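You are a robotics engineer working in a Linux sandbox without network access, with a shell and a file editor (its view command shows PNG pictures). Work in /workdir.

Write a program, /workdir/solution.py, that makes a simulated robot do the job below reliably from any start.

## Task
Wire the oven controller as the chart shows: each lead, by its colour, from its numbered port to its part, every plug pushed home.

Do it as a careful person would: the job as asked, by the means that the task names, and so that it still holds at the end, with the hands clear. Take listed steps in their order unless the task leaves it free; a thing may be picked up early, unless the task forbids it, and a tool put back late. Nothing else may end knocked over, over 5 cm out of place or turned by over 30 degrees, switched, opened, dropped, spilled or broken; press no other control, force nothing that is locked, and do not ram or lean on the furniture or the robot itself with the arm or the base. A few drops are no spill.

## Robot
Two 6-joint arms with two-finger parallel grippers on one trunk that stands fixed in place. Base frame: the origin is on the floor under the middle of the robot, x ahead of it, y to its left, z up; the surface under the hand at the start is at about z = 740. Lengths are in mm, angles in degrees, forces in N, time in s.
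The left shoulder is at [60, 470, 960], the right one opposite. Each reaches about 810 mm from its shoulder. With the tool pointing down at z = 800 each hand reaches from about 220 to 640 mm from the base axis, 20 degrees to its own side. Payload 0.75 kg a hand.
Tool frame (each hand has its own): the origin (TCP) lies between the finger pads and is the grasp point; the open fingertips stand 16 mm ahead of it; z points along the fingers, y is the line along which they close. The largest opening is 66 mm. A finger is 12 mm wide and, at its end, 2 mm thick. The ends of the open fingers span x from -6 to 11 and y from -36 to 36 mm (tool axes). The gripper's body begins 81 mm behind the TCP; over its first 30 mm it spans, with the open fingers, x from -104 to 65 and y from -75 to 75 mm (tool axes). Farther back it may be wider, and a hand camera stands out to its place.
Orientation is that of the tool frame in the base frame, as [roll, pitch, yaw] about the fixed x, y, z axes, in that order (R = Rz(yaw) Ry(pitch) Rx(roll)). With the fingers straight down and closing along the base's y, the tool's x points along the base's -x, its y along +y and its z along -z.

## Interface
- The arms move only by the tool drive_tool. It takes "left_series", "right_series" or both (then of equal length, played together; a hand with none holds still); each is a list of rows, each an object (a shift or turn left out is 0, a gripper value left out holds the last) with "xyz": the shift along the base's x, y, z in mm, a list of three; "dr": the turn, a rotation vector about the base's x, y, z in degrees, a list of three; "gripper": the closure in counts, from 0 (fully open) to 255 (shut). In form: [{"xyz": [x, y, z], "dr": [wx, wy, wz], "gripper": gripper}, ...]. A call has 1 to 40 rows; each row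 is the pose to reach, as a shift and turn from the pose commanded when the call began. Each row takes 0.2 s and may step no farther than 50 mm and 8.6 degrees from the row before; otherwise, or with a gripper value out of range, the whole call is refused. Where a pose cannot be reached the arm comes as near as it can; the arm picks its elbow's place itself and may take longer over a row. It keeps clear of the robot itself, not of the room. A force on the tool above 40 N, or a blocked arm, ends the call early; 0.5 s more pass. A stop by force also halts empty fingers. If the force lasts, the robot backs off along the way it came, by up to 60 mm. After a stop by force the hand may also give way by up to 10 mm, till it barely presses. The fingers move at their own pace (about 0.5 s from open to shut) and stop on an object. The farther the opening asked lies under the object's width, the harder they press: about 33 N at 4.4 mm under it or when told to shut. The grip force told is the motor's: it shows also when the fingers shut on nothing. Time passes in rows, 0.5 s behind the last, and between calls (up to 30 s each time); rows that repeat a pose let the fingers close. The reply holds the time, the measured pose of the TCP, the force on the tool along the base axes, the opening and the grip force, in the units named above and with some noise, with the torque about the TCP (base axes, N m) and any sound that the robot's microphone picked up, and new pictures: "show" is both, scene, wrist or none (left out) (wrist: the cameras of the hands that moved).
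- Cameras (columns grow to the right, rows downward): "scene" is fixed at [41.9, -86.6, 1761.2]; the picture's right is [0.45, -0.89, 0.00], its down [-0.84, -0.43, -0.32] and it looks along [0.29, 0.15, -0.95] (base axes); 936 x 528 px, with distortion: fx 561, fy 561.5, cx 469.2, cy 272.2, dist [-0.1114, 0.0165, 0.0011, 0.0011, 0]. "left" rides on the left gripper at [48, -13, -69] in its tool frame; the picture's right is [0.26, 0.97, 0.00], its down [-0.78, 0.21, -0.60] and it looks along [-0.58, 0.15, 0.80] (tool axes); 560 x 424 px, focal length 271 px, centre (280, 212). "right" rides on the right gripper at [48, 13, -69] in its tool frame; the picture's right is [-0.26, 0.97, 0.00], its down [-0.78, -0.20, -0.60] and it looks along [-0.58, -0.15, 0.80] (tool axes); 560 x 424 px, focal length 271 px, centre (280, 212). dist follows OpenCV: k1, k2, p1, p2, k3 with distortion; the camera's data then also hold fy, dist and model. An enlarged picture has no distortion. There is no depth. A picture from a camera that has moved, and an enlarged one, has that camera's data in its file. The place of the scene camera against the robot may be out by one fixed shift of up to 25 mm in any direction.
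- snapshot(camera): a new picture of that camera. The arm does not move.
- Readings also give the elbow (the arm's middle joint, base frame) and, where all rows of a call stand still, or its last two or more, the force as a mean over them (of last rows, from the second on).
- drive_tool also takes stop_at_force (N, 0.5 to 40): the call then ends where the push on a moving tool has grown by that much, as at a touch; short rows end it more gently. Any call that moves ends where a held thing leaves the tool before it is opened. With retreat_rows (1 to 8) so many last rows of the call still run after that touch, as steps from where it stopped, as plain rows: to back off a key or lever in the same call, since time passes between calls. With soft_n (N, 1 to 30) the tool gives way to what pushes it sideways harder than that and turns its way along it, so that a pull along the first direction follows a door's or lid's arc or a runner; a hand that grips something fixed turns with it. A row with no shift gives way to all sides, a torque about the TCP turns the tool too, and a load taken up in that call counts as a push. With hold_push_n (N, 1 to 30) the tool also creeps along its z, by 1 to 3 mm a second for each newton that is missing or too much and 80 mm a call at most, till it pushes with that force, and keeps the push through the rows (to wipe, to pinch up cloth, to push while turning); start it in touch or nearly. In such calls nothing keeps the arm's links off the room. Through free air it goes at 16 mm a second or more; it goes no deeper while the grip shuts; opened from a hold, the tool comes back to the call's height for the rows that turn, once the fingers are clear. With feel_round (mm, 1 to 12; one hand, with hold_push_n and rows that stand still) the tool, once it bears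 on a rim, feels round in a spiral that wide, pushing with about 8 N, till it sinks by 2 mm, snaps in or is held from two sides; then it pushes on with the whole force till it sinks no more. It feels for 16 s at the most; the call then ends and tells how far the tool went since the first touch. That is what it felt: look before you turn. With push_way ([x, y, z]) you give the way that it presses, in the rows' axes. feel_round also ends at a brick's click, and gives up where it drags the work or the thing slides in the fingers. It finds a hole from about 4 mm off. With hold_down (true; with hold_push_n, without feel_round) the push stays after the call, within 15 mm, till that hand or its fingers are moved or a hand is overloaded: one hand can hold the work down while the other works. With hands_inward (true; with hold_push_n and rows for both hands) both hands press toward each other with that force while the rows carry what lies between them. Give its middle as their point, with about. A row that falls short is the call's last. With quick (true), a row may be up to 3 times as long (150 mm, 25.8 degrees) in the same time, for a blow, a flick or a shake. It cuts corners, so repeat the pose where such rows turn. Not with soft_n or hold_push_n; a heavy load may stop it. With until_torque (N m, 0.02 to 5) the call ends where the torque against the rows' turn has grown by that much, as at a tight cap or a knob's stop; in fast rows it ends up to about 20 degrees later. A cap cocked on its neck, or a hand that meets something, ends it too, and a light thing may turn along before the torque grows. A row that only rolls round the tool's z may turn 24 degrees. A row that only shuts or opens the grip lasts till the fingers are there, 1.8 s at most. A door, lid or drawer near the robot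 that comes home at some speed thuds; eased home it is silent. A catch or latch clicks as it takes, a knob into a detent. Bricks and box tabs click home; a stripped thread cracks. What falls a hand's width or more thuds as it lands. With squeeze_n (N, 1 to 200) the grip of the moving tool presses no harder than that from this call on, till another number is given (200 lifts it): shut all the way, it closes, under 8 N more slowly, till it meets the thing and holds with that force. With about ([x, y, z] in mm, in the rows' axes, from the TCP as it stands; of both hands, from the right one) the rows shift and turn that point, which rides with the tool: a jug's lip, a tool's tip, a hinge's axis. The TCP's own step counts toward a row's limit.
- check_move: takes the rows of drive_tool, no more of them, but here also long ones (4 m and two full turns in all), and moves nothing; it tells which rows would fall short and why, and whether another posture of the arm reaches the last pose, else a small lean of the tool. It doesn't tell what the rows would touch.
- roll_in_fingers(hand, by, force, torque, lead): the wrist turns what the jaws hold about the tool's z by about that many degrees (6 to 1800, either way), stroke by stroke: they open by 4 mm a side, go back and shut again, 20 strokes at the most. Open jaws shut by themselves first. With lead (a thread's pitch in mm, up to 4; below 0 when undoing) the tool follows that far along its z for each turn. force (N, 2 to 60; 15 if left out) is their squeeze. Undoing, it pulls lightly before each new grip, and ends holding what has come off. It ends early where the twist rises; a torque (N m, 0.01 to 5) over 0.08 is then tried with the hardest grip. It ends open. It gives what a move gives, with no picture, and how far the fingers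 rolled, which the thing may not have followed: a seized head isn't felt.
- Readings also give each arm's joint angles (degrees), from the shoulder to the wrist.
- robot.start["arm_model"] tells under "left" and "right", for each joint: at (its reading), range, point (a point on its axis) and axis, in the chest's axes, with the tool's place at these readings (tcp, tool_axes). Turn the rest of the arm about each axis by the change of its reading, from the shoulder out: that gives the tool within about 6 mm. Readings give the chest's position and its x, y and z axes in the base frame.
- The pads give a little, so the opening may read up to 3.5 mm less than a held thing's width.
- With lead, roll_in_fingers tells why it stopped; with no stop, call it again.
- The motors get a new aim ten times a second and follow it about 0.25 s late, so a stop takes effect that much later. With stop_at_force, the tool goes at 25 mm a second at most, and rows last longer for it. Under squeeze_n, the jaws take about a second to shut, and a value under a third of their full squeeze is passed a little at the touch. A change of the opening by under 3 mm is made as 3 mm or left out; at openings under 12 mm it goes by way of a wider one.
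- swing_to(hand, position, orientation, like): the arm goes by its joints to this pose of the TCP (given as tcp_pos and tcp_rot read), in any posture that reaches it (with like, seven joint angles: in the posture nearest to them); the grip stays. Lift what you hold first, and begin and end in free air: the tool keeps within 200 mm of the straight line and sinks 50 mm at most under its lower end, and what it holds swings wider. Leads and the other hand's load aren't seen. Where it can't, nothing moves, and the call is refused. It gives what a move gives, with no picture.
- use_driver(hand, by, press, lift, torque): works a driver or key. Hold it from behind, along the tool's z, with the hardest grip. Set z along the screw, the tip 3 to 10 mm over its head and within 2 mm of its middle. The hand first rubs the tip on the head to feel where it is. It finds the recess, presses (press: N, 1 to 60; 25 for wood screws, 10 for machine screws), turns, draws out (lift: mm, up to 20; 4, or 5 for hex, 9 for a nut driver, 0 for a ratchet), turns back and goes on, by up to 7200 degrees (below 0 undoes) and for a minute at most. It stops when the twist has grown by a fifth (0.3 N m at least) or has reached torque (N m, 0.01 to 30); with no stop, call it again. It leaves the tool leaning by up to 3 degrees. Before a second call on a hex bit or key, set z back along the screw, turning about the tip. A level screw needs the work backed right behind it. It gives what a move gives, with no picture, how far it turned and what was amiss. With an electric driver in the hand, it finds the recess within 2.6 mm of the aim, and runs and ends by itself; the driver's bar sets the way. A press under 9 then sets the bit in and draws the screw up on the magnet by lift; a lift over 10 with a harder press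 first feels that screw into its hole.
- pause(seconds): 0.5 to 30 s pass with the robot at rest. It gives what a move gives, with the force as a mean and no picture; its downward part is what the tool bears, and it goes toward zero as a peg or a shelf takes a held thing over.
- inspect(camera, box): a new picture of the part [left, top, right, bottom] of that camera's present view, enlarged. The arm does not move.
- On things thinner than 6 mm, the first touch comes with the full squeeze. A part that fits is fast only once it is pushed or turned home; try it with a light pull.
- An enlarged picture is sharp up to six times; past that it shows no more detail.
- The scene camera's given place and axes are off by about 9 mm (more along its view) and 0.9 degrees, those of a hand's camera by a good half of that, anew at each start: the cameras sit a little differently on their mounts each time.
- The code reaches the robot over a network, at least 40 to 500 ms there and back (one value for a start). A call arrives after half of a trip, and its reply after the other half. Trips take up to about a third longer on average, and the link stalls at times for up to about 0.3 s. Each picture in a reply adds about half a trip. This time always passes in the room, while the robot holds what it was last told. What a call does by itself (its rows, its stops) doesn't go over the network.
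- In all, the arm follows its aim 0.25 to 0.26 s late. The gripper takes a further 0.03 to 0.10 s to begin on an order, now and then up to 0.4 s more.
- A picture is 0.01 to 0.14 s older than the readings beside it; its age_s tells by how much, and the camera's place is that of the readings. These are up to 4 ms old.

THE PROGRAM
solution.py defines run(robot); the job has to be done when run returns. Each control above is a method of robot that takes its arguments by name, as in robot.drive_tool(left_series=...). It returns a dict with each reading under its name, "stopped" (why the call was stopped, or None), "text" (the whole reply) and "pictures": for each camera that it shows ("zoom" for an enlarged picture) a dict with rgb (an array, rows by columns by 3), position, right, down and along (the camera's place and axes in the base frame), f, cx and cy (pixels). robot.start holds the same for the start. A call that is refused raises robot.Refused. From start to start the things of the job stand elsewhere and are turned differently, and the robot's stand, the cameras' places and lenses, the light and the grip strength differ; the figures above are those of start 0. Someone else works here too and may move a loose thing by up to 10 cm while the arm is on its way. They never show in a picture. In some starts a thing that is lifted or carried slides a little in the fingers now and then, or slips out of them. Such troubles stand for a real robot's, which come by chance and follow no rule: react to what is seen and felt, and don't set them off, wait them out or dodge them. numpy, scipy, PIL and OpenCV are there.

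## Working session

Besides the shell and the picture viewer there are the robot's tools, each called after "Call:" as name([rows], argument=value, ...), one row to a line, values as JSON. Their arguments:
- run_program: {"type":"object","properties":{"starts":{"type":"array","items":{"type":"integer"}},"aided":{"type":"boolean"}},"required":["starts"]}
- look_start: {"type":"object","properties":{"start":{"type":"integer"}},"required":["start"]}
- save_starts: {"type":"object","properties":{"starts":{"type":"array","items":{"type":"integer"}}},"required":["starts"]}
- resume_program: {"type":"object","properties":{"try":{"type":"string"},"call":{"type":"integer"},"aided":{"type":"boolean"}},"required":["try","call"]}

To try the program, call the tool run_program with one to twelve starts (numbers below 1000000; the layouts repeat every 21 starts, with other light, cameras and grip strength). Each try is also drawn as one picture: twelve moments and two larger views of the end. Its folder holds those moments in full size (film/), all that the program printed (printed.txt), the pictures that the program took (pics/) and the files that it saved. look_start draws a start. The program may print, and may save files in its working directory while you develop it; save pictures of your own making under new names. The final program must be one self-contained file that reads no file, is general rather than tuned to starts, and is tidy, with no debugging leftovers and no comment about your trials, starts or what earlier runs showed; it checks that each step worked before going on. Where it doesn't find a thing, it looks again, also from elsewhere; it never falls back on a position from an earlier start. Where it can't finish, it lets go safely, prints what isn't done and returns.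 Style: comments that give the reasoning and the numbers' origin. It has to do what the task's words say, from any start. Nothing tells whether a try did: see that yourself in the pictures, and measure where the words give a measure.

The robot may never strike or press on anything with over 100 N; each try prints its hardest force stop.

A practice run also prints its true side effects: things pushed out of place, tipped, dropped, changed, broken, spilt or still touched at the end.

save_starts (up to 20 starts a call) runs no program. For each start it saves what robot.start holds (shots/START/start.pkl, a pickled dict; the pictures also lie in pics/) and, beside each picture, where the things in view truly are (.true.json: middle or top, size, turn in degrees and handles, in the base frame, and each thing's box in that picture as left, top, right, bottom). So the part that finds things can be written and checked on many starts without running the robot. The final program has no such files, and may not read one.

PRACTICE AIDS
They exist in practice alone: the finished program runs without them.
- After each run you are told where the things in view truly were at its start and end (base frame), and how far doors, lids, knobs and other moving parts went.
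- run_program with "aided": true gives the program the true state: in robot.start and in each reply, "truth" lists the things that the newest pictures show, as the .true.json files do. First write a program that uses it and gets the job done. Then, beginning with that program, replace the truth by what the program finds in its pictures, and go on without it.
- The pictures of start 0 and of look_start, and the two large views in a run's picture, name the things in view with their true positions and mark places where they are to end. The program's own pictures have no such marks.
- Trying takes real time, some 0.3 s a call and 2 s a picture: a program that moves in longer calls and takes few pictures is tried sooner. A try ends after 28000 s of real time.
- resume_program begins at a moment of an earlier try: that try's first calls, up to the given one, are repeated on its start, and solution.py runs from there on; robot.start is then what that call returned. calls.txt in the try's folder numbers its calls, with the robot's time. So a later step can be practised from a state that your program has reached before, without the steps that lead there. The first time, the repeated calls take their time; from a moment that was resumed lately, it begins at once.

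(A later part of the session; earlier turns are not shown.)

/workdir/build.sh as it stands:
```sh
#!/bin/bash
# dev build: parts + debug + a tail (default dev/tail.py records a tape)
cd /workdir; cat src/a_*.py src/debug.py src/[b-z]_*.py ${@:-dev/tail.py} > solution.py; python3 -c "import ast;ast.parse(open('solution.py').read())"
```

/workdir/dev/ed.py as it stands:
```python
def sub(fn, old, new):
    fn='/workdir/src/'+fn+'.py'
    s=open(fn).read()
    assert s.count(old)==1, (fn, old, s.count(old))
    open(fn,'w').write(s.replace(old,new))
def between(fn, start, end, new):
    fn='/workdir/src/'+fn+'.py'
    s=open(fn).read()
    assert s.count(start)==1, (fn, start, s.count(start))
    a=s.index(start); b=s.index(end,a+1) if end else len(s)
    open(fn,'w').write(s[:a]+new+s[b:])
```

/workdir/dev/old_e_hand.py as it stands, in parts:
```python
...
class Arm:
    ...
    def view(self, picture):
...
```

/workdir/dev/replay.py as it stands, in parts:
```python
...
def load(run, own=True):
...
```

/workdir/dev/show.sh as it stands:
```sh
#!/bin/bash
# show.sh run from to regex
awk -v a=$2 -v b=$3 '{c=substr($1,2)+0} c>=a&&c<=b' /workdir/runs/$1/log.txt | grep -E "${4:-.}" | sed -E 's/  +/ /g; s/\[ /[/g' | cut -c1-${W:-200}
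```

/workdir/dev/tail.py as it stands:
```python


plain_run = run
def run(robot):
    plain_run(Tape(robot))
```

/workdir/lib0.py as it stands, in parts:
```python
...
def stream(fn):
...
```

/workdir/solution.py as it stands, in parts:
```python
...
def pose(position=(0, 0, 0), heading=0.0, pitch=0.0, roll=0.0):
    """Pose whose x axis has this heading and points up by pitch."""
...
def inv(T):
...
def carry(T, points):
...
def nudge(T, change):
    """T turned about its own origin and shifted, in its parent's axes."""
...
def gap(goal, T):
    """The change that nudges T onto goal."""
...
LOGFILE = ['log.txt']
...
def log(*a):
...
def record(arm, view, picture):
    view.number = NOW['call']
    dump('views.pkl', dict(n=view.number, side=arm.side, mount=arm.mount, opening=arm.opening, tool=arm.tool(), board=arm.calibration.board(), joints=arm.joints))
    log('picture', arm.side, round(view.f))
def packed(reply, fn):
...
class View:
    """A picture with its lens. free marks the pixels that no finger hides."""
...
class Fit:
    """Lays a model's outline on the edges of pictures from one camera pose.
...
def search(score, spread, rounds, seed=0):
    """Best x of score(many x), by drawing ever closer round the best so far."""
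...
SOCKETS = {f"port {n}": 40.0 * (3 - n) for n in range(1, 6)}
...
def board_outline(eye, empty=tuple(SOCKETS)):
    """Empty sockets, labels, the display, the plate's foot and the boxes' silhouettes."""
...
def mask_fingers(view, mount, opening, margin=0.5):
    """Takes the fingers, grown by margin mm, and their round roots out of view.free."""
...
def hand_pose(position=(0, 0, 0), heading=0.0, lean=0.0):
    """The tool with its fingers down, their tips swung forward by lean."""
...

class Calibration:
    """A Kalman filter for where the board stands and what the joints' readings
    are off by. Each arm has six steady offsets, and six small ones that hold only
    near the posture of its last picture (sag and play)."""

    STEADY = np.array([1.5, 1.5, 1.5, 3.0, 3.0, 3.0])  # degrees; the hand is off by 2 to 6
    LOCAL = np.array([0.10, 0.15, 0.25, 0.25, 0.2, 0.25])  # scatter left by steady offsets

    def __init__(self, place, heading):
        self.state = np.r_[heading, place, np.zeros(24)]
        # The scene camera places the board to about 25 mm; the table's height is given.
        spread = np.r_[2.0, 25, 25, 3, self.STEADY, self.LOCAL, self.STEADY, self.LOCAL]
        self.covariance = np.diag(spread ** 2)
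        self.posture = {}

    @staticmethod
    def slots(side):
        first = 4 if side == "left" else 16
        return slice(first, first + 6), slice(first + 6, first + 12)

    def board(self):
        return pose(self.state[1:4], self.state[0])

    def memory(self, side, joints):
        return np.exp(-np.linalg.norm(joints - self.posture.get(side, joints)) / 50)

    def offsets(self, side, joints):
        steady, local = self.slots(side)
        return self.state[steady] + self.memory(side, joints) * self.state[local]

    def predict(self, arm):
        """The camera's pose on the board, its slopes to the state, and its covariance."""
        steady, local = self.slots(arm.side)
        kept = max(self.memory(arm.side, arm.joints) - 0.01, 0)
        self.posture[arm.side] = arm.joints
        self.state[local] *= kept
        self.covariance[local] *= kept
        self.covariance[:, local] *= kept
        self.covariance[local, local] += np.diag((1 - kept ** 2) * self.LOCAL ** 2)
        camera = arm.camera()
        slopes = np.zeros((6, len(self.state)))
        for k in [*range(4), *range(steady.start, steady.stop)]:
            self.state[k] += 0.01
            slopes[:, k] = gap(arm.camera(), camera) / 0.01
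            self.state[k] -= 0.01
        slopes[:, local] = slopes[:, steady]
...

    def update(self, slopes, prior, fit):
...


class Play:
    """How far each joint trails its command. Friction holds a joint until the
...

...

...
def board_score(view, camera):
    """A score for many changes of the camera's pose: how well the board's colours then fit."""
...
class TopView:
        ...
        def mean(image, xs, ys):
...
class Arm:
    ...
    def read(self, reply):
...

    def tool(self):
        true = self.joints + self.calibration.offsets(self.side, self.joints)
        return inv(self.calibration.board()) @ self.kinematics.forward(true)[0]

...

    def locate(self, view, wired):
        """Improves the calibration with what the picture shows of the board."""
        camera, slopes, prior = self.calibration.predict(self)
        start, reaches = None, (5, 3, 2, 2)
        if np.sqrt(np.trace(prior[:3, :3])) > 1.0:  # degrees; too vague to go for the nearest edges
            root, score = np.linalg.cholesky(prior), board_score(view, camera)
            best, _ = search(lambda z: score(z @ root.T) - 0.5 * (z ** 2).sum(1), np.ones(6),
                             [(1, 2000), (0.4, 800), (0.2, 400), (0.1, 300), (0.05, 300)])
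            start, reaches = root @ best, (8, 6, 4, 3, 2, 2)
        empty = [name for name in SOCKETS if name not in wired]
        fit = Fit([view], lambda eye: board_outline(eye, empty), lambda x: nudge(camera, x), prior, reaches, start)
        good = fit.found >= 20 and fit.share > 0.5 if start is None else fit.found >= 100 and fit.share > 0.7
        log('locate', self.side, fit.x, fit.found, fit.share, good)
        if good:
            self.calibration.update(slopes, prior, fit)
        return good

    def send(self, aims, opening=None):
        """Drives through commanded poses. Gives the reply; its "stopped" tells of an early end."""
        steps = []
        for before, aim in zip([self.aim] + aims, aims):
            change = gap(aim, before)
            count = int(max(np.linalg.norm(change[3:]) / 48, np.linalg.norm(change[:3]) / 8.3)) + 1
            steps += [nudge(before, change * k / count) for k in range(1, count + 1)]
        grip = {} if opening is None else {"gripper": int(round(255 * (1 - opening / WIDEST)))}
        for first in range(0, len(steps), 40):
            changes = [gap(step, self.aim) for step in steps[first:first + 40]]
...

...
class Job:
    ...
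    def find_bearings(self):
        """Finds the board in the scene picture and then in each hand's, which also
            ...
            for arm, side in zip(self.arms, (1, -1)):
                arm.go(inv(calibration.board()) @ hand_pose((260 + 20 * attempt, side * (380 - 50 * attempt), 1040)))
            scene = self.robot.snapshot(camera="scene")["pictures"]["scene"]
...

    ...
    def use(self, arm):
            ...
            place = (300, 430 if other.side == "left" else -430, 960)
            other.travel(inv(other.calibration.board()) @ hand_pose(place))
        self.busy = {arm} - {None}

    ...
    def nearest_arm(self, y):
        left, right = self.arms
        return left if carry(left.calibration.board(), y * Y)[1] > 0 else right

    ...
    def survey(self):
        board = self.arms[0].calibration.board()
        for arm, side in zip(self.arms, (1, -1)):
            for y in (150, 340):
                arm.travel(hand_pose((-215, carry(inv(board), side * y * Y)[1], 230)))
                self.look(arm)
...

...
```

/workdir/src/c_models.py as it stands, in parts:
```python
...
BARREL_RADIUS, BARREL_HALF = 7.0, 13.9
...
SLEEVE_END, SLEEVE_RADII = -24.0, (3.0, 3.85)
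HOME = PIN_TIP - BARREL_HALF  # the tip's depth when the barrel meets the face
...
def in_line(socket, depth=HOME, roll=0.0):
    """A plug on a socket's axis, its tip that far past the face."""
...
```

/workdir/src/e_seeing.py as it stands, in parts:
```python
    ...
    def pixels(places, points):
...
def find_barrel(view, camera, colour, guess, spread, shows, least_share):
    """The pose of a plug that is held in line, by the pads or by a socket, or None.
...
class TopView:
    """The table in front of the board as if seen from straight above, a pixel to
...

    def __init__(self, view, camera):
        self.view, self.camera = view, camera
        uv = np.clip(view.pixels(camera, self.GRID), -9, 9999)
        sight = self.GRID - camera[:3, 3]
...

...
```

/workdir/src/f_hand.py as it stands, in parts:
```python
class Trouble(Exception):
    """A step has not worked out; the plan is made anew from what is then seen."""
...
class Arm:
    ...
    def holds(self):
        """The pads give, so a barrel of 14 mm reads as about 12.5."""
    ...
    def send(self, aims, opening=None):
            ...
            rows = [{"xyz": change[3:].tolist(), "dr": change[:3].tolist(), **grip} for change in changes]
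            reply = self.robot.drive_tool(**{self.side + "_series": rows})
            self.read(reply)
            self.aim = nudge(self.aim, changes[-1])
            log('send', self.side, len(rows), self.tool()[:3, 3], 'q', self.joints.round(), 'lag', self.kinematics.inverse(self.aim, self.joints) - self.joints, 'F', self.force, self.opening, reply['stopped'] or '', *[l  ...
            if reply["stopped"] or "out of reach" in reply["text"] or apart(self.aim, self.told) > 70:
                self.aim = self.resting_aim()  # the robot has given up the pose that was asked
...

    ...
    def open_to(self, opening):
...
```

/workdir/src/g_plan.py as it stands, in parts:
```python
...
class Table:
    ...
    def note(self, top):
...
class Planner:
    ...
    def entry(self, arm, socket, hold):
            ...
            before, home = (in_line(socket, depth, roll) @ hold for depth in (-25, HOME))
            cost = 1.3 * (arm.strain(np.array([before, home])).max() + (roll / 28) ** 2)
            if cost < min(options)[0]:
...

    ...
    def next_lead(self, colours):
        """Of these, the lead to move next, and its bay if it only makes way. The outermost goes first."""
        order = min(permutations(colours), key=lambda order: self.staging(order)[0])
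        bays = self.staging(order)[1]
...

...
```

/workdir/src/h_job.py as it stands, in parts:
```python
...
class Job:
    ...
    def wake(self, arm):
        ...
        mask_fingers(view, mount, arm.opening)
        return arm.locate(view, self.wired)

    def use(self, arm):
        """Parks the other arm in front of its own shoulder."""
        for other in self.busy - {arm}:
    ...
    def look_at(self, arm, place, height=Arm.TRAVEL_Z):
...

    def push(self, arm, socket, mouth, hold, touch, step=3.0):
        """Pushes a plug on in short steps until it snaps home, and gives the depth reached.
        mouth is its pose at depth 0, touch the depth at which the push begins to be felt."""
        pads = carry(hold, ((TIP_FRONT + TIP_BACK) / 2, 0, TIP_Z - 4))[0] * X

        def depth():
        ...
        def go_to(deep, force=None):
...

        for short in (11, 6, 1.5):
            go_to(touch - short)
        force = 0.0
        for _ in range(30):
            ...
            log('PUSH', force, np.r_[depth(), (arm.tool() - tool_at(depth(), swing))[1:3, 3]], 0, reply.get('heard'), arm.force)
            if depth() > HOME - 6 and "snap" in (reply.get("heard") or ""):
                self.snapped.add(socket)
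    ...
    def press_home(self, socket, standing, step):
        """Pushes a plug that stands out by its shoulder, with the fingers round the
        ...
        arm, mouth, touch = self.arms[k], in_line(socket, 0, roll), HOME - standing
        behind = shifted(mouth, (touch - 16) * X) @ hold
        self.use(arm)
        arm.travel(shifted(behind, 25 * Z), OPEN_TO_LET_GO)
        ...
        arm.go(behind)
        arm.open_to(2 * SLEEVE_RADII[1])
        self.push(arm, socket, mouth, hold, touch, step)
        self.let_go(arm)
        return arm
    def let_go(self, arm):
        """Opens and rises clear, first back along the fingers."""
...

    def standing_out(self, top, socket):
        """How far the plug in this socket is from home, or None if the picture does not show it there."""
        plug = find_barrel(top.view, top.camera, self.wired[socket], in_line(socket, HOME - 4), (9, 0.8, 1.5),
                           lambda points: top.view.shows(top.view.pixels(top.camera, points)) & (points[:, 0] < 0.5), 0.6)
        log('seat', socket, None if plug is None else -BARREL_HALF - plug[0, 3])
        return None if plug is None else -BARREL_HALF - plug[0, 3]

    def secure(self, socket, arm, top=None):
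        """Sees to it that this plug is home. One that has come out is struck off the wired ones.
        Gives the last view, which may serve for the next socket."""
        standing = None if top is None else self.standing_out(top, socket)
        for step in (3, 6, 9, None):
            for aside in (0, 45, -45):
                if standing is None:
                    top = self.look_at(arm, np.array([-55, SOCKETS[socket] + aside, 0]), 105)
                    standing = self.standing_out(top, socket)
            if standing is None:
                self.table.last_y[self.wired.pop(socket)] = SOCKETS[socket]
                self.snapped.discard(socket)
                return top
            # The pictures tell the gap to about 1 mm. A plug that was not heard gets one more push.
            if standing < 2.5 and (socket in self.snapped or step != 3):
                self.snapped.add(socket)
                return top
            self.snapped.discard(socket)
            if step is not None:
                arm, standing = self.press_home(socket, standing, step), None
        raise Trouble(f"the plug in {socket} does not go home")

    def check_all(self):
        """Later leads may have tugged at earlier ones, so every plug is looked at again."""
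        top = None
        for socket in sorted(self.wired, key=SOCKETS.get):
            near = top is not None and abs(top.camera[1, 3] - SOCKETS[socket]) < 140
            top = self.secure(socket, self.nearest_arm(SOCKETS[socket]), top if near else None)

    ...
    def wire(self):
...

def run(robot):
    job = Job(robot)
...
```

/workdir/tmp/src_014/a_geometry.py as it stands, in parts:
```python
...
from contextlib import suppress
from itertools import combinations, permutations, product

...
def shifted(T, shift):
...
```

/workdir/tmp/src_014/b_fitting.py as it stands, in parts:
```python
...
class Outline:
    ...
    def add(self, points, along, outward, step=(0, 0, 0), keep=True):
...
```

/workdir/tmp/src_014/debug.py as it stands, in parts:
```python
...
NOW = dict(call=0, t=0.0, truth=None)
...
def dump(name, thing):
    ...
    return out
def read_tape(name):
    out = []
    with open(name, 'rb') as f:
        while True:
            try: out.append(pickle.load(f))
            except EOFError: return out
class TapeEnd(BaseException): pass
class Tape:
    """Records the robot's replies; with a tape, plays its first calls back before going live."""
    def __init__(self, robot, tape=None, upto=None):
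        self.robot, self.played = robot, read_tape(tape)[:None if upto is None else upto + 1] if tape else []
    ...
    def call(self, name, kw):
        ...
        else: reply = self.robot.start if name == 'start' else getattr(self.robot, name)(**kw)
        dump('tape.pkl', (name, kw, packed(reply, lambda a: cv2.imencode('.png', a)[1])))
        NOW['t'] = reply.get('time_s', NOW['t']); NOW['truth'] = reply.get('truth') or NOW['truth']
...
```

```bash
cd /workdir && python - <<'EOF'
exec(open('dev/ed.py').read())
between('d_arms','class Calibration:','class Play:','''class Calibration:
    """A Kalman filter for where the board stands and what the readings are off by.
    For each arm it holds six steady offsets of the joints, six small ones that hold only
    near the posture of the last picture (sag and play), and a small error of the arm's seat."""

    STEADY = np.array([1.5, 1.5, 1.5, 3.0, 3.0, 3.0])  # degrees; the hand is off by 2 to 6
    LOCAL = np.array([0.05, 0.07, 0.1, 0.1, 0.1, 0.1])  # this and the next are fitted to some 400 pictures
    SEAT = np.array([0.25, 0.25, 0.25, 3.0, 3.0, 3.0])

    def __init__(self, place, heading):
        self.state = np.r_[heading, place, np.zeros(36)]
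        # The scene camera places the board to about 25 mm; the table's height is given.
        spread = np.r_[2.0, 25, 25, 3, np.tile(np.r_[self.STEADY, self.LOCAL, self.SEAT], 2)]
        self.covariance = np.diag(spread ** 2)
        self.posture = {}

    @staticmethod
    def slots(side):
        first = 4 if side == "left" else 22
        return [slice(start, start + 6) for start in range(first, first + 18, 6)]

    def board(self, side):
        """The board's pose in the base frame, as this arm has it."""
        return nudge(pose(self.state[1:4], self.state[0]), self.state[self.slots(side)[2]])

    def memory(self, side, joints):
        return np.exp(-np.linalg.norm(joints - self.posture.get(side, joints)) / 50)

    def offsets(self, side, joints):
        steady, local, _ = self.slots(side)
        return self.state[steady] + self.memory(side, joints) * self.state[local]

    def predict(self, arm):
        """The camera's pose on the board, its slopes to the state, and its covariance."""
        steady, local, seat = self.slots(arm.side)
        kept = max(self.memory(arm.side, arm.joints) - 0.01, 0)
        self.posture[arm.side] = arm.joints
        self.state[local] *= kept
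        self.covariance[local] *= kept
        self.covariance[:, local] *= kept
        self.covariance[local, local] += np.diag((1 - kept ** 2) * self.LOCAL ** 2)
        camera = arm.camera()
        slopes = np.zeros((6, len(self.state)))
        for k in np.r_[:4, steady, seat]:
            self.state[k] += 0.01
            slopes[:, k] = gap(arm.camera(), camera) / 0.01
            self.state[k] -= 0.01
        slopes[:, local] = slopes[:, steady]
        return camera, slopes, slopes @ self.covariance @ slopes.T + np.diag(np.repeat([0.03, 0.2], 3) ** 2)

    def update(self, slopes, prior, fit):
        gain = self.covariance @ slopes.T @ np.linalg.inv(prior)
        self.state += gain @ fit.x
        self.covariance -= gain @ (prior - fit.covariance) @ gain.T


''')
import re
for fn in ('f_hand','h_job','debug'):
    p=f'/workdir/src/{fn}.py'; s=open(p).read()
    s=s.replace('self.calibration.board()','self.board()').replace('other.calibration.board()','other.board()').replace('left.calibration.board()','left.board()').replace('arm.calibration.board()','arm.board()')
    open(p,'w').write(s)
sub('h_job','inv(calibration.board()) @ hand_pose((260','inv(arm.board()) @ hand_pose((260')
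sub('h_job','''        board = self.arms[0].calibration.board()
''','')
sub('h_job','carry(inv(board), side * y * Y)','carry(inv(arm.board()), side * y * Y)')
sub('f_hand','''    def tool(self):
''','''    def board(self):
        return self.calibration.board(self.side)

    def tool(self):
''')
between('f_hand','    def locate(self, view, wired):','    def send(','''    def locate(self, view, wired):
        """Improves the calibration with what the picture shows of the board. Tells whether it could."""
        camera, slopes, prior = self.calibration.predict(self)
        empty = [name for name in SOCKETS if name not in wired]
        start, least = np.zeros(6), 20
        if np.sqrt(np.trace(prior[:3, :3])) > 1.0:  # degrees; too vague to go for the nearest edges
            root, score = np.linalg.cholesky(prior), board_score(view, camera)
            best, _ = search(lambda z: score(z @ root.T) - 0.5 * (z ** 2).sum(1), np.ones(6),
                             [(1, 2000), (0.4, 800), (0.2, 400), (0.1, 300), (0.05, 300)])
            start, least = root @ best, 100
        # A true match finds 85 % of the outline or more. One that has locked
        # on to neighbouring edges finds less, and is then tried from other starts.
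        fits = []
        for scatter in np.random.default_rng(0).normal(size=(8, 6)) * [0.2, 0.2, 0.2, 4, 3, 3]:
            fits.append(Fit([view], lambda eye: board_outline(eye, empty), lambda x: nudge(camera, x), prior,
                            (12, 8, 5, 3, 2, 2) if fits else (7, 5, 3, 2, 2), start + scatter * bool(fits)))
            if fits[-1].share > 0.85:
                break
        fit = max(fits, key=lambda fit: fit.found)
        good = fit.found >= least and fit.share > 0.7
        log('locate', self.side, fit.x, fit.found, fit.share, good, len(fits))
        if good:
            self.calibration.update(slopes, prior, fit)
        return good

''')
EOF
./build.sh && cat > dev/t54.py <<'EOF'
# replay of the calibration alone over a tape's pictures
import pickle,sys,re,time; sys.path.insert(0,'.'); from lib0 import stream
exec(open('solution.py').read()); LOGFILE[0]=None; L=[]; log=lambda *a:L.append(a)
for run in sys.argv[1:]:
    T=stream(f'runs/{run}/tape.pkl'); un=lambda r:packed(r,lambda b:cv2.imdecode(b,1)); t=time.time()
    M={m['n']:m for m in pickle.load(open(f'tmp/meas_{run}.pkl','rb'))[2]}
    class R:
        start=un(T[0][2])
        def snapshot(s,camera): return un(T[1+(camera=='right')][2])
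    job=Job(R()); job.find_bearings(); E=[]; bad=[]; tries=0
    for n,m in M.items():
        arm=job.arms[m['side']=='right']; r=un(T[n][2]); arm.joints=m['joints']; V=View(r['pictures'][m['side']]); mask_fingers(V,arm.mount,m['opening'])
        before=arm.camera(); ok=arm.locate(V,[s for s in SOCKETS if s not in m['empty']]); tries+=L[-1][-1]
        if not ok: bad.append((n,L[-1][3],round(L[-1][4],2),m['found'],round(m['share'],2)))
        if m['share']>.8 and m['found']>150: E.append(np.r_[gap(m['cam']@inv(m['mount']),before@inv(arm.mount))[3:],gap(m['cam']@inv(m['mount']),arm.tool())[3:]])
    E=np.array(E); print(run,len(M),'tries',tries,'rms',np.sqrt((E[2:]**2).mean(0)),'max',np.abs(E).max(0),'bad',bad,round(time.time()-t))
EOF
(python dev/t54.py 014_start2 011_start0 011_start3 & python dev/t54.py 014_start10 012_start7 012_start11 011_start11; wait)
```

```text
014_start2 101 tries 215 rms [0.42 0.28 0.4  0.31 0.22 0.23] max [1.53 1.76 1.29 0.97 0.71 0.75] bad [(346, 0, 0.0, 0, 0.0), (551, 0, 0.0, 0, 0.0), (720, 0, 0.0, 0, 0.0), (823, 19, 0.83, 19, 0.83), (852, 19, 0.86, 16, 0.76), (894, 17, 0.81, 16, 0.76)] 10
011_start0 27 tries 34 rms [0.49 0.36 0.39 0.13 0.09 0.16] max [3.86 0.82 1.58 0.41 0.18 0.59] bad [(93, 0, 0.0, 0, 0.0)] 3
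011_start3 28 tries 43 rms [0.46 0.66 0.73 0.2  0.3  0.55] max [0.98 1.66 1.6  0.41 0.72 1.69] bad [] 4
014_start10 92 tries 169 rms [0.43 0.38 0.53 0.26 0.23 0.46] max [1.24 1.13 1.51 0.83 0.87 1.54] bad [(706, 0, 0.0, 0, 0.0), (738, 107, 0.7, 109, 0.71), (742, 0, 0.0, 0, 0.0)] 8
012_start7 61 tries 103 rms [0.54 0.39 0.4  0.3  0.19 0.28] max [2.29 1.15 0.86 1.   0.61 0.68] bad [(174, 0, 0.0, 0, 0.0)] 6
012_start11 48 tries 83 rms [0.33 0.29 0.37 0.26 0.19 0.22] max [1.46 0.88 0.88 0.7  0.42 0.51] bad [(118, 0, 0.0, 0, 0.0), (320, 0, 0.0, 0, 0.0)] 5
011_start11 58 tries 128 rms [0.28 0.3  0.57 0.23 0.19 0.43] max [1.42 0.74 2.3  0.51 0.53 1.82] bad [(82, 0, 0.0, 0, 0.0), (302, 12, 0.71, 12, 0.71)] 7
```

```bash
cd /workdir; python dev/push.py runs/014_* | cut -c1-170
```

```text
== runs/014_start10
 63 l port 4 0.67 -14 (-0.25, 0.2) 20.26: end 33 ff@15 12 maxff 21 maxF 29 n 17 * seat 1.12
 139 l SONDA 0.0 0 (-0.5, 0.42) 14.96: end 35 ff@15 3 maxff 16 maxF 26 n 16  seat 3.81
 167 l SONDA 0.0 0 (-0.25, 0.42) 15.27: end 26 ff@15 0 maxff 13 maxF 16 n 5 * seat 0.69
 203 l port 1 0.07 0 (-0.25, 0.2) 14.29: end 31 ff@15 5 maxff 21 maxF 27 n 15 * seat -0.37
 241 r GAS 0.2 7 (0.25, 0.2) 16.7: end 31 ff@15 8 maxff 14 maxF 20 n 15 * seat 0.92
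 320 l port 3 1.91 -7 (-0.25, 0.2) 20.84: end 32 ff@15 5 maxff 24 maxF 31 n 17 * seat -0.4
 384 r FAISCA 0.0 0 (0.5, 0.2) 18.21: end 31 ff@15 2 maxff 12 maxF 16 n 14 * seat -0.18
 462 l port 2 0.06 0 (-0.25, 0.2) 15.22: end 31 ff@15 10 maxff 20 maxF 18 n 15 * seat 0.37
 524 l FONTE 0.08 7 (-0.5, 0.42) 15.28: end 34 ff@15 6 maxff 21 maxF 24 n 18 * seat -0.42
 604 l port 5 1.72 -7 (0, 0.42) 18.67: end 32 ff@15 5 maxff 18 maxF 29 n 15 * seat -0.81
 786 r ALARME 0.1 -7 (0.5, 0.2) 22.89: end 20 ff@15 8 maxff 24 maxF 36 n 15 ! seat None
== runs/014_start2
 46 l port 5 3.16 -28 (-0.25, 0.2) 18.83: end 19 ff@15 4 maxff 16 maxF 31 n 12 ! seat 9.68
 70 r port 5 3.16 -28 (0, 0.42) 19.34: end 22 ff@15 20 maxff 33 maxF 36 n 14 ! seat 7.25
 95 r port 5 3.16 -28 (0, 0.42) 19.3: end 21 ff@15 0 maxff 24 maxF 28 n 5 ! seat 7.7
 111 r port 5 3.16 -28 (0, 0.42) 19.3: end 21 ff@15 0 maxff 29 maxF 29 n 4 ! seat 7.57
 178 r ALARME 0.03 0 (0, 0.42) 22.37: end 30 ff@15 4 maxff 14 maxF 21 n 14 * seat None
 263 r GAS 0.39 0 (0.5, 0) 19.96: end 28 ff@15 5 maxff 13 maxF 18 n 14 * seat 0.8
 300 l port 1 0.67 -7 (-0.25, 0.42) 14.36: end 31 ff@15 15 maxff 17 maxF 17 n 14 * seat -0.16
 408 r port 4 1.22 14 (0.25, 0.2) 20.16: end 17 ff@15 8 maxff 22 maxF 36 n 14 ! seat 11.85
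 433 r port 4 1.22 14 (0, 0.42) 17.54: end 16 ff@15 7 maxff 25 maxF 23 n 9 ! seat 10.43
 453 r port 4 1.22 14 (0, 0.42) 17.52: end 55 ff@15 25 maxff 27 maxF 33 n 6  seat -0.25
 505 l SONDA 0.0 0 (-0.5, 0.2) 18.43: end 30 ff@15 5 maxff 16 maxF 27 n 15 * seat -0.56
 580 l port 3 2.22 -14 (-0.25, 0.42) 15.52: end 31 ff@15 7 maxff 22 maxF 30 n 16 * seat 1.25
 686 r FAISCA 0.08 0 (0.25, 0.42) 14.04: end 33 ff@15 9 maxff 23 maxF 25 n 18 * seat -0.12
 823 l port 2 1.14 -7 (0, 0.42) 19.05: end 31 ff@15 11 maxff 26 maxF 30 n 17 * seat 0.08
 894 l FONTE 0.1 7 (-0.5, 0.42) 12.41: end 30 ff@15 8 maxff 22 maxF 30 n 16 * seat 1.15
 929 r FONTE 0.1 7 (0, 0.42) 19.35: end 14 ff@15 11 maxff 36 maxF 38 n 12 ! seat -0.77
== runs/014_start5
 49 l port 5 1.92 -21 (-0.25, 0) 22.2: end 19 ff@15 13 maxff 27 maxF 33 n 15 ! seat 9.87
 76 r port 5 1.92 -21 (0.25, 0) 21.62: end 27 ff@15 0 maxff 20 maxF 23 n 8 * seat -0.2
 134 r ALARME 0.39 -7 (0, 0.42) 24.07: end 32 ff@15 18 maxff 23 maxF 32 n 15 * seat None
 228 r port 4 0.56 0 (0, 0.42) 19.89: end 31 ff@15 15 maxff 30 maxF 38 n 19 * seat 0.87
 346 l SONDA 0.0 0 (-0.5, 0) 18.59: end 31 ff@15 6 maxff 10 maxF 13 n 13 * seat -0.5
 476 r GAS 0.95 0 (0.5, 0) 21.57: end 31 ff@15 4 maxff 18 maxF 17 n 15 * seat -0.52
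 545 l port 3 0.7 -14 (-0.25, 0.2) 20.99: end 31 ff@15 6 maxff 18 maxF 27 n 16 * seat 0.8
 583 r FAISCA 0.2 -7 (0.5, 0.2) 16.61: end 32 ff@15 4 maxff 20 maxF 24 n 16 * seat -0.05
 709 l port 2 0.28 -7 (-0.25, 0.2) 21.51: end 31 ff@15 6 maxff 16 maxF 20 n 15 * seat -0.24
 810 l FONTE 0.09 7 (-0.5, 0.42) 14.63: end 31 ff@15 8 maxff 10 maxF 14 n 13 * seat -0.67
 910 l port 1 0.15 0 (0, 0.42) 20.23: end 30 ff@15 9 maxff 22 maxF 26 n 16 * seat 0.76
== runs/014_start6
 64 r port 4 0.44 7 (0.25, 0) 22.54: end 30 ff@15 4 maxff 15 maxF 24 n 13 * seat -0.12
 100 l SONDA 0.0 0 (-0.5, 0) 15.37: end 31 ff@15 10 maxff 15 maxF 17 n 14 * seat -0.05
 192 l port 5 3.02 -14 (-0.25, 0) 40.31: end 27 ff@15 8 maxff 31 maxF 31 n 17 ! seat 2.36
 221 r port 5 3.02 -14 (0.25, 0) 18.34: end 25 ff@15 0 maxff 28 maxF 34 n 9 ! seat 3.41
 241 r port 5 3.02 -14 (0.25, 0) 18.32: end 29 ff@15 0 maxff 18 maxF 36 n 4 * seat -0.27
 295 r ALARME 0.54 -14 (0.5, 0.42) 10.19: end 0 ff@15 10 maxff 10 maxF 29 n 4 
 307 r ALARME 0.5 -14 (0.5, 0.2) 14.39: end 29 ff@15 9 maxff 11 maxF 15 n 13 * seat None
 344 l port 1 0.0 0 (0, 0.42) 20.35: end 30 ff@15 21 maxff 25 maxF 28 n 14 * seat 0.21
 401 r GAS 0.89 0 (0, 0.42) 13.98: end 29 ff@15 6 maxff 17 maxF 22 n 14 * seat 1.28
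 540 l port 3 0.83 -14 (0, 0.42) 19.41: end 32 ff@15 11 maxff 24 maxF 30 n 16 * seat -0.34
 604 r FAISCA 0.0 0 (0.5, 0.42) 14.75: end 32 ff@15 4 maxff 20 maxF 25 n 17 * seat -0.4
== runs/014_start8
 49 l port 5 2.83 -28 (-0.25, 0.2) 19.04: end 30 ff@15 11 maxff 20 maxF 34 n 16 * seat -0.04
 115 r ALARME 0.1 -7 (0.25, 0.42) 13.95: end 31 ff@15 12 maxff 16 maxF 22 n 15 * seat None
 157 l port 1 0.09 -7 (-0.25, 0.2) 21.08: end 33 ff@15 9 maxff 24 maxF 26 n 17 * seat -0.37
 197 r GAS 0.06 0 (0.5, 0) 17.11: end 30 ff@15 2 maxff 25 maxF 33 n 16 * seat 0.42
 294 r port 4 1.35 7 (0, 0.42) 18.92: end 30 ff@15 8 maxff 23 maxF 38 n 16 * seat 0.33
 430 l SONDA 0.0 0 (-0.5, 0.2) 13.19: end 33 ff@15 11 maxff 23 maxF 28 n 17 * seat 1.29
 505 l port 3 0.96 -14 (-0.25, 0.2) 20.28: end 30 ff@15 8 maxff 15 maxF 21 n 14 * seat 0.12
 541 r FAISCA 0.01 0 (0.25, 0.42) 13.92: end 29 ff@15 5 maxff 12 maxF 17 n 13 * seat 0.17
 787 l FONTE 0.08 0 (-0.5, 0.42) 13.12: end 32 ff@15 5 maxff 19 maxF 27 n 16 * seat -0.08
== runs/014_start9
 81 l port 5 0.69 -14 (-0.25, 0.2) 20.36: end 29 ff@15 7 maxff 15 maxF 19 n 14 * seat -0.08
 159 r ALARME 0.02 0 (0.25, 0.42) 10.8: end 30 ff@15 13 maxff 16 maxF 22 n 15 * seat None
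 443 l port 2 0.06 0 (-0.5, 0) 21.35: end 29 ff@15 7 maxff 8 maxF 18 n 12 * seat 0.22
 476 l FONTE 0.2 7 (0, 0.42) 22.89: end 30 ff@15 6 maxff 22 maxF 29 n 15 * seat -0.32
 569 r GAS 0.3 7 (0.25, 0.2) 20.72: end 32 ff@15 11 maxff 24 maxF 25 n 17 * seat -0.28
 608 l port 1 0.01 0 (-0.25, 0.42) 12.67: end 31 ff@15 5 maxff 10 maxF 20 n 13 * seat 0.14
 698 l port 4 0.14 -7 (-0.25, 0.2) 20.95: end 33 ff@15 5 maxff 22 maxF 29 n 16 * seat -0.16
 755 l SONDA 0.21 0 (-0.25, 0.42) 12.69: end 30 ff@15 5 maxff 18 maxF 25 n 15 * seat 0.39
 866 l port 3 0.07 0 (-0.25, 0.2) 16.12: end 32 ff@15 7 maxff 20 maxF 28 n 16 * seat 0.08
 929 r FAISCA 0.01 0 (0.5, 0) 18.88: end 31 ff@15 4 maxff 20 maxF 27 n 15 * seat 1.52
```

```bash
cd /workdir && W=150 dev/show.sh 014_start2 408 470 'locate|seat|PUSH|entry|swing|stopp|send r.* (force|block)'; W=150 dev/show.sh 014_start6 192 252 'locate|seat|PUSH|entry|swing'
```

```text
[408 489s] locate right [-0.08 -0.17 -0.04 1.51 -0.4 0.37] 36 0.9 True
[408 489s] swing (0.25, 0.2) 20.16
[412 493s] PUSH 0.0 [-0.63 0.04 0.81] 0 None [-11.3 -12.8 3.8]
[413 494s] PUSH 0.51 [2.91 0.04 -0.28] 0 None [-12.3 -14. 2.7]
[414 495s] PUSH 0 [5.71 0.44 -0.64] 0 None [-12.5 -14.5 4.1]
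[415 496s] PUSH 0.24 [8.68 0.24 -0.81] 0 None [-14.1 -16.1 4.5]
[416 497s] PUSH 0.28 [9.87 0.42 -0.63] 0 None [-16.4 -17.1 3.9]
[417 498s] PUSH 2.46 [10.77 0.42 -0.83] 0 None [-18.2 -16.3 4.7]
[418 499s] PUSH 4.96 [11.1 0.32 -1.01] 0 None [-10.9 -6.7 6. ]
[419 500s] PUSH 8.17 [14.54 0.21 -1.28] 0 None [-4. 3.3 2.5]
[420 501s] PUSH 7.64 [16.63 0.2 -1.28] 0 None [-5.8 2.9 5.4]
[421 502s] PUSH 8.74 [17.42 0.4 -1.98] 0 None [-8.2 3.9 12.2]
[422 503s] PUSH 11.39 [17.51 0.31 -2.14] 0 None [-14.8 1.6 11.5]
[423 504s] PUSH 14.89 [17.64 0.14 -2.24] 0 None [-23.8 -4.3 11.8]
[424 505s] PUSH 18.32 [17.65 0.04 -2.24] 0 None [-32.7 -11.5 11.4]
[425 506s] send right 2 [-28.86 -43.24 52.21] q [48. 50. 70. -26. 30. 73.] lag [-2.75 1.35 -2.68 -3.99 -0.56 2.82] F [-2.3 -3.1 2.9] 12.5 stopped in r
[425 506s] PUSH 21.92 [17.06 0.48 -1.82] 0 None [-2.3 -3.1 2.9]
[429 512s] locate right [-0.03 -0.14 -0.03 1.21 0.05 0.43] 238 0.87 True
[429 512s] seat port 4 11.85
[431 515s] locate right [0.02 -0.14 0.04 0.99 -0.2 0.1 ] 36 0.8 True
[433 518s] swing (0, 0.42) 17.54
[437 522s] PUSH 0.0 [14.22 1.1 2.19] 0 None [-2.7 -1.2 -2.3]
[438 523s] PUSH 3.56 [14.44 0.94 1.07] 0 None [7.7 15. -2. ]
[439 524s] PUSH 6.89 [15.01 0.65 1.2 ] 0 None [1.3 11.9 -1.2]
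[440 525s] PUSH 9.81 [15.45 0.47 1.41] 0 None [-7.8 3.4 -1.3]
[441 526s] PUSH 12.88 [16.7 0.4 1.72] 0 None [-7. 9.4 1.3]
[442 527s] PUSH 14.98 [16.96 0.45 0.37] 0 None [-7.1 11.5 4.7]
[443 528s] PUSH 18.28 [17.08 0.26 0.29] 0 None [-13.6 9.4 5.6]
[444 529s] PUSH 21.73 [17.17 0.16 0.28] 0 None [-22.2 2.4 5.6]
[445 530s] send right 2 [-47.28 -40.19 51.48] q [49. 54. 57. -12. 49. 57.] lag [-3. 0.42 -3.56 -4.81 -0.65 2.04] F [5.4 7.8 1.4] 8.4 stopped in row 2 
[445 530s] PUSH 25.22 [16.13 1.24 -0.14] 0 None [5.4 7.8 1.4]
[449 536s] locate right [-0.04 -0.11 -0.06 0.81 -0.22 0.31] 247 0.87 True
[449 536s] seat port 4 10.43
[451 539s] locate right [-0.04 -0.17 0.08 1.01 -0.37 -0.05] 37 0.82 True
[453 542s] swing (0, 0.42) 17.52
[457 546s] PUSH 0.0 [7.23 6.4 1.6 ] 0 None [-25.9 -18.9 8.2]
[458 547s] PUSH 6.79 [7.54 5.91 1.6 ] 0 None [-0.6 16.6 2.1]
[459 548s] PUSH 13.62 [7.79 6.05 1.69] 0 None [-10. 15.1 2.6]
[460 549s] PUSH 20.52 [7.99 5.94 1.89] 0 None [-20.7 7.4 1.6]
[461 550s] PUSH 27.48 [18.21 2.42 4.14] 0 snap [-28.6 2.2 -2.9]
[462 551s] PUSH 22.41 [54.85 -14.17 13.15] 0 None [-7.1 3.9 9. ]
[467 557s] locate right [-0.01 -0.15 -0.06 0.41 -0.03 0.21] 231 0.88 True
[467 557s] seat port 4 -0.25
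[470 563s] locate left [0.14 0.01 0.08 0.65 0.35 -1.21] 167 0.92 True
[192 290s] locate left [0.01 0.07 0.13 -0.85 -0.07 0.66] 58 0.85 True
[192 290s] swing (-0.25, 0) 40.31
[196 296s] PUSH 0.0 [0.12 0.54 0.64] 0 None [-11.8 20.3 3.8]
[197 297s] PUSH 0.68 [3.63 0.14 0.98] 0 None [-11.8 20. 3.4]
[198 299s] PUSH 0.07 [6.76 -0.23 0.5 ] 0 None [-12.1 20.5 4.2]
[199 300s] PUSH 0 [9.39 -0.36 0.44] 0 None [-12.6 21.5 4.9]
[200 301s] PUSH 0.43 [10.73 -0.68 0.75] 0 None [-16.9 25.2 5.2]
[201 302s] PUSH 2.43 [11.57 -0.66 0.49] 0 None [3.7 -14.2 -2.2]
[202 304s] PUSH 5.03 [11.93 -0.39 0.43] 0 None [3. -16.7 -2.5]
[203 305s] PUSH 8.19 [15.46 0.27 0.55] 0 None [4. -18.7 -6.2]
[204 306s] PUSH 7.55 [17.5 -0.16 0.35] 0 None [1. -17.2 -3. ]
[205 308s] PUSH 8.71 [18.53 -0.2 0.41] 0 None [-4.6 -12.1 1.2]
[206 309s] PUSH 11.07 [18.77 -0.29 -0.02] 0 None [-8.7 -10.2 3.3]
[207 310s] PUSH 14.39 [18.76 -0.29 0.11] 0 None [-15.1 -1.5 1.6]
[208 311s] PUSH 17.99 [19.28 -0.2 0.04] 0 None [-13.8 -12.4 1.3]
[209 312s] PUSH 20.97 [19.62 -0.29 -0.05] 0 None [-12.4 -17. 2.8]
[210 314s] PUSH 24.16 [19.63 -0.29 -0.04] 0 None [-16.2 -15.3 3.4]
[211 315s] PUSH 27.75 [19.92 -0.42 -0.16] 0 None [-18.5 -17.4 3.6]
[212 316s] PUSH 31.0 [27.08 -0.49 0.18] 0 None [16.3 -21.9 -1.9]
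[216 322s] locate left [-0.08 0.09 -0.05 0.02 0.28 -0. ] 351 0.91 True
[216 322s] seat port 5 2.36
[219 330s] locate right [0.12 -0.05 -0.02 0. -0.13 0.11] 108 0.92 True
[221 333s] swing (0.25, 0) 18.34
[225 338s] PUSH 0.0 [24.68 0.58 0.57] 0 None [-10. -5.5 6.9]
[226 339s] PUSH 3.56 [24.98 0.59 0.38] 0 None [-5.9 1.1 9.2]
[227 341s] PUSH 6.79 [25.09 0.59 0.28] 0 None [-18.2 -8.8 7.6]
[228 342s] PUSH 10.27 [25.32 0.9 -0.01] 0 None [-10. 6.5 11. ]
[229 344s] PUSH 13.6 [25.4 0.81 -0.11] 0 None [-26.4 -9. 6.8]
[230 345s] PUSH 17.1 [25.5 0.81 -0.31] 0 None [-18.6 3.9 9.9]
[231 346s] PUSH 20.57 [25.6 0.71 -0.4 ] 0 None [-32. -7.2 8.7]
[232 347s] PUSH 24.05 [25.7 0.72 -0.5 ] 0 None [-28.7 -0.8 10. ]
[233 349s] PUSH 27.53 [24.98 0.69 -0.31] 0 None [1.1 2.8 1.5]
[237 354s] locate right [-0. 0.08 -0. -0.66 0.37 0.55] 200 0.9 True
[237 354s] seat port 5 3.41
[239 359s] locate right [0.05 0.03 0.01 0.14 -0.48 -0.1 ] 123 0.95 True
[241 362s] swing (0.25, 0) 18.32
[245 367s] PUSH 0.0 [24.86 0.48 -2.31] 0 None [-3. 1.7 6.8]
[246 368s] PUSH 4.81 [25.24 0.61 -2.67] 0 None [-15. -4.5 6.5]
[247 369s] PUSH 11.56 [25.78 1.02 -2.86] 0 None [-18.8 -0.5 7.9]
[248 371s] PUSH 18.11 [28.51 0.24 -2.44] 0 snap [-33.7 -12.9 3.6]
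```

```bash
cd /workdir && python - <<'EOF'
exec(open('dev/ed.py').read())
sub('g_plan','cost = 1.3 * (arm.strain','cost = 2.5 * (arm.strain')
sub('h_job','''    def push(self, arm, socket, mouth, hold, touch, step=3.0):
        """Pushes a plug on in short steps until it snaps home, and gives the depth reached.
        mouth is its pose at depth 0, touch the depth at which the push begins to be felt."""
''','''    def push(self, arm, socket, mouth, hold, touch, step=3.0, opening=None):
        """Pushes a plug on in short steps until it snaps home, and gives the depth reached. mouth is its
        pose at depth 0, touch the depth at which the push begins; there the fingers close to opening."""
''')
sub('h_job','''        for short in (11, 6, 1.5):
            go_to(touch - short)
''','''        for short in (11, 6, 2):  # a run-up takes up the joints' play
            go_to(touch - short)
        if opening:
            arm.open_to(opening)
''')
sub('h_job','''if depth() > HOME - 6 and "snap" in''','''if "snap" in''')
sub('h_job','''        behind = shifted(mouth, (touch - 16) * X) @ hold
''','''        behind = shifted(mouth, (touch - 14) * X) @ hold
''')
sub('h_job','''        arm.open_to(2 * SLEEVE_RADII[1])
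        self.push(arm, socket, mouth, hold, touch, step)
''','''        self.push(arm, socket, mouth, hold, touch, step, 2 * SLEEVE_RADII[1])
''')
sub('h_job','''        arm.locate(view, self.wired)
        top = TopView(view, arm.camera())
        self.table.note(top)
''','''        self.on_the_board = arm.locate(view, self.wired)
        top = TopView(view, arm.camera())
        self.table.note(top)
''')
sub('h_job','''        self.on_the_board = arm.locate(view, self.wired)
        top = TopView(view, arm.camera())
''','''        located = arm.locate(view, self.wired)
        top = TopView(view, arm.camera(), located)
''')
sub('e_seeing','''    def __init__(self, view, camera):
        self.view, self.camera = view, camera
''','''    def __init__(self, view, camera, located=False):
        self.view, self.camera = view, camera
        self.located = located  # whether the board showed well enough to confirm the camera's pose
''')
between('h_job','    def standing_out(','    def check_all(','''    def standing_out(self, top, socket):
        """How far the plug in this socket is from home, or None if the picture does not show it there."""
        def shows(points):
            return top.view.shows(top.view.pixels(top.camera, points)) & (points[:, 0] < 0.5)

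        if top is None or not top.located:
            return None
        plug = find_barrel(top.view, top.camera, self.wired[socket], in_line(socket, HOME - 4), (9, 0.8, 1.5), shows, 0.6)
        log('seat', socket, None if plug is None else -BARREL_HALF - plug[0, 3])
        return None if plug is None else -BARREL_HALF - plug[0, 3]

    def secure(self, socket, arm, top=None):
        """Sees to it that this plug is home. One that has come out is struck off the wired ones.
        Gives the last view, which may serve for the next socket."""
        standing = self.standing_out(top, socket)
        for presses, step in enumerate((4, 7, 10, 12, None)):
            for aside, height in ((0, 105), (45, 105), (-45, 105), (0, 150)):
                if standing is None:
                    top = self.look_at(arm, np.array([-55, SOCKETS[socket] + aside, 0]), height)
                    standing = self.standing_out(top, socket)
            if standing is None:
                self.table.last_y[self.wired.pop(socket)] = SOCKETS[socket]
                self.snapped.discard(socket)
                return top
            # The pictures tell the gap to about 1 mm, and a plug can stick 2 mm short.
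            # So one that was not heard going home gets the benefit of the doubt only by and by.
            if standing < (2.5 if socket in self.snapped else (-np.inf, 1, 1.5, 2, 2)[presses]):
                self.snapped.add(socket)
                return top
            self.snapped.discard(socket)
            if step is not None:
                arm, standing = self.press_home(socket, standing, step), None
        raise Trouble(f"the plug in {socket} does not go home")

''')
sub('debug',"""        dump('tape.pkl', (""","""        dump(f"tape{NOW['call'] // 200:02d}.pkl", (""")
between('debug','def read_tape(name):','class TapeEnd','''def read_tape(name):
    import glob
    out = []
    for part in sorted(glob.glob(name.replace('tape.pkl', 'tape*.pkl'))):
        with open(part, 'rb') as f:
            while True:
                try: out.append(pickle.load(f))
                except EOFError: break
    return out
''')
EOF
grep -n "def stream" -A10 lib0.py; cat build.sh; ./build.sh; /usr/bin/time -v python dev/t20.py 2 5 6 9 2>&1 | egrep 'board|Maximum res'
```

```text
36:def stream(fn):
37-    import pickle
38-    out=[]
39-    with open(fn,'rb') as f:
40-        while True:
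41-            try: out.append(pickle.load(f))
42-            except EOFError: return out
#!/bin/bash
# dev build: parts + debug + a tail (default dev/tail.py records a tape)
cd /workdir; cat src/a_*.py src/debug.py src/[b-z]_*.py ${@:-dev/tail.py} > solution.py; python3 -c "import ast;ast.parse(open('solution.py').read())"
```

```bash
cd /workdir && python - <<'EOF'
s=open('lib0.py').read()
s=s[:s.index('def stream(fn):')]+'''def stream(fn):
    import pickle,glob
    out=[]
    for part in sorted(glob.glob(fn.replace('tape.pkl','tape*.pkl'))):
        with open(part,'rb') as f:
            while True:
                try: out.append(pickle.load(f))
                except EOFError: break
    return out
'''
open('lib0.py','w').write(s)
EOF
rm tmp/cal*.pkl; echo "import resource; print('rss MB',resource.getrusage(resource.RUSAGE_SELF).ru_maxrss/1024)" >> dev/t20.py; (python dev/t20.py 2 5 & python dev/t20.py 8 9; wait); free -m
```

```text
8 board [538.  22.]: | *g-322R20>(-112,-588,25) *g-271R20>(-232,-564,-25) | *y-219R8>(-112,-492,0) *y-170R8>(-112,-444,0) | *w120L15>(-112,180,0) *w74L20>(-112,132,0) | b-50R30>GAS b-0L30>1 | w132L30>(-212,-132,-25) w180L30>(-112,-60,0) w-132R20>ALARME w-60R30>5 | r254L0r>(-232,-36,25) r305L30>3 r-36R20>FAISCA | y-444R0>(-212,-252,0) y-492R0>(-212,-324,-25) y-252R8>(-232,12,0) y-324R30>4 y12L25>SONDA | g-564R0>(-212,-300,0) g-588R0>(-192,-372,0) g-300R8>(-232,-12,25) g-372R0>(-232,-84,0) g-12L15r>(-192,252,0) g-84L30>2 g252L20>FONTE 27 moves 5 s
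9 board [543. 127.]: | *g-364R0>(-112,-612,0) *g-313R0>(-112,-564,-25) | *y-250R8>(-112,-468,25) *y-204R30>(-232,-444,-25) | *w85L8>(-112,180,0) *w36L0>(-112,132,25) | b-87L30>(-212,-180,0) b-180R30>GAS b-39L25>1 | w132L30>(-212,-156,0) w180L30>5 w-156R20>ALARME | r277L0>(-192,108,0) r329L0>(-152,180,0) r108L8>(-232,-132,25) r180L30>3 r-132R25>FAISCA | y-444R30>(-232,-132,25) y-468R0>(-232,-204,0) y-132L15r>(-152,132,0) y-204L30>4 y132L20>SONDA | g-564R8>(-232,-156,25) drag72 g-543R0>(-232,-252,-25) g-156L15r>(-232,84,0) g-252L30>2 g84L20>FONTE 27 moves 5 s
rss MB 230.53125
2 board [544.  22.]: | *g-394R0>(-112,-612,0) *g-349R0>(-112,-564,-25) | *y-263R15>(-112,-492,25) *y-213R8>(-112,-444,0) | *w124L0>(-112,228,0) *w73L8>(-112,132,0) | b-49L30>1 b-98R25>GAS | w132L30>(-212,-132,-25) w228L30>(-112,-60,0) w-132R20>ALARME w-60R30>5 | r290L30>(-232,-36,0) r337L30>3 r-36R20>FAISCA | y-444R0>(-212,-276,0) y-492R0>(-212,-348,-25) y-276R0r>(-232,-12,-25) y-348R30>4 y-12L25>SONDA | g-564R0>(-212,-300,0) g-612R0>(-192,-372,0) g-300R0>(-232,-36,0) g-372R0>(-232,-108,-25) g-36L15>(-132,228,0) g-108L30>2 g228L20>FONTE 27 moves 5 s
5 board [495.  24.]: | *g-311R0>(-112,-588,25) *g-266R0r>(-232,-564,-25) | *y-219R0>(-112,-492,0) *y-168R0>(-112,-444,-25) | b-42L30>1 b-94R25>GAS | w114L25>(-212,-132,-25) w164L25>(-112,-84,-25) w-132R20>ALARME w-84R30>5 | r227L15>(-212,-36,0) r279L15>(-112,12,-25) r-36R20>FAISCA r12L30>3 | y-444R0>(-212,-276,0) y-492R0>(-192,-372,-25) y-276R0>(-212,-12,-25) y-372R30>4 y-12L20>SONDA | g-564R0>(-212,-324,0) g-588R0>(-192,-372,0) g-324R0>(-232,-36,0) g-372R0>(-212,-108,-25) g-36L15r>(-132,228,0) g-108L20>2 g228L25>FONTE 26 moves 5 s
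rss MB 220.04296875
               total        used        free      shared  buff/cache   available
Mem:            3984         329        3575          13         298        3655
Swap:              0           0           0
```

```bash
cd /workdir && python - <<'EOF'
exec(open('dev/ed.py').read())
between('h_job','def run(robot):',None,'''    def finish(self):
        """Takes the hands away and tells what is left undone."""
        for arm in self.busy:
            with suppress(Trouble):
                if arm.calibration and arm.holds():
                    self.let_go(arm)
        with suppress(Trouble):
            self.use(None)
        undone = [socket for socket in SOCKETS if socket not in self.snapped]
        print(f"Not done: no plug is known to be home in {', '.join(undone)}." if undone else "All ten plugs are home.")


def run(robot):
    job = Job(robot)
    try:
        job.wire()
    except Trouble as trouble:
        print("Giving up:", trouble)
    job.finish()
''')
s=open('src/h_job.py').read().replace("                    break\n\n\n    def finish","                    break\n\n    def finish"); open('src/h_job.py','w').write(s)
sub('f_hand','''            reply = self.robot.drive_tool(**{self.side + "_series": rows})
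''','''            try:
                reply = self.robot.drive_tool(**{self.side + "_series": rows})
            except self.robot.Refused as refusal:
                raise Trouble(f"a move was refused: {refusal}") from refusal
''')
sub('a_geometry','combinations, permutations','permutations')
EOF
grep -n combinations src/*.py; ./build.sh; tail -50 src/h_job.py; cp -r src tmp/src_015
```

```text
        self.find_bearings()
        self.survey()
        self.chart = self.look_up_chart()
        self.planner = Planner(self.arms, self.table, self.chart, self.wired)
        self.work()

    def work(self):
        troubles, colour = Counter(), None
        for _ in range(self.MOST_MOVES):
            try:
                open_leads = [lead for lead in self.chart if self.planner.free_sockets(lead)]
                if not open_leads:
                    self.check_all()
                    if len(self.snapped) == len(SOCKETS):
                        return
                    continue
                # A lead that keeps giving trouble waits until the others are done.
                least = min(troubles[lead] // 4 for lead in open_leads)
                hopeful = [lead for lead in open_leads if troubles[lead] // 4 == least]
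                for colour in hopeful:
                    self.seek(colour)
                if all(map(self.planner.all_found, hopeful)):
                    colour, bay = self.planner.next_lead(hopeful)
                    self.advance(colour, bay)
            except Trouble as trouble:
                print("Trying again:", trouble)
                log('TROUBLE', trouble)
                troubles[colour] += 1
                if sum(troubles.values()) > 12:
                    break

    def finish(self):
        """Takes the hands away and tells what is left undone."""
        for arm in self.busy:
            with suppress(Trouble):
                if arm.calibration and arm.holds():
                    self.let_go(arm)
        with suppress(Trouble):
            self.use(None)
        undone = [socket for socket in SOCKETS if socket not in self.snapped]
        print(f"Not done: no plug is known to be home in {', '.join(undone)}." if undone else "All ten plugs are home.")


def run(robot):
    job = Job(robot)
    try:
        job.wire()
    except Trouble as trouble:
        print("Giving up:", trouble)
    job.finish()
```

```bash
cd /workdir && sed -i 's/if arm.calibration and arm.holds():/if arm.holds():/' src/h_job.py && ./build.sh && (nohup sh -c 'for i in $(seq 1 300); do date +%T; free -m | sed -n 2p; uptime; sleep 30; done' > tmp/monitor.txt 2>&1 &) ; echo ok
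```

```text
ok
```

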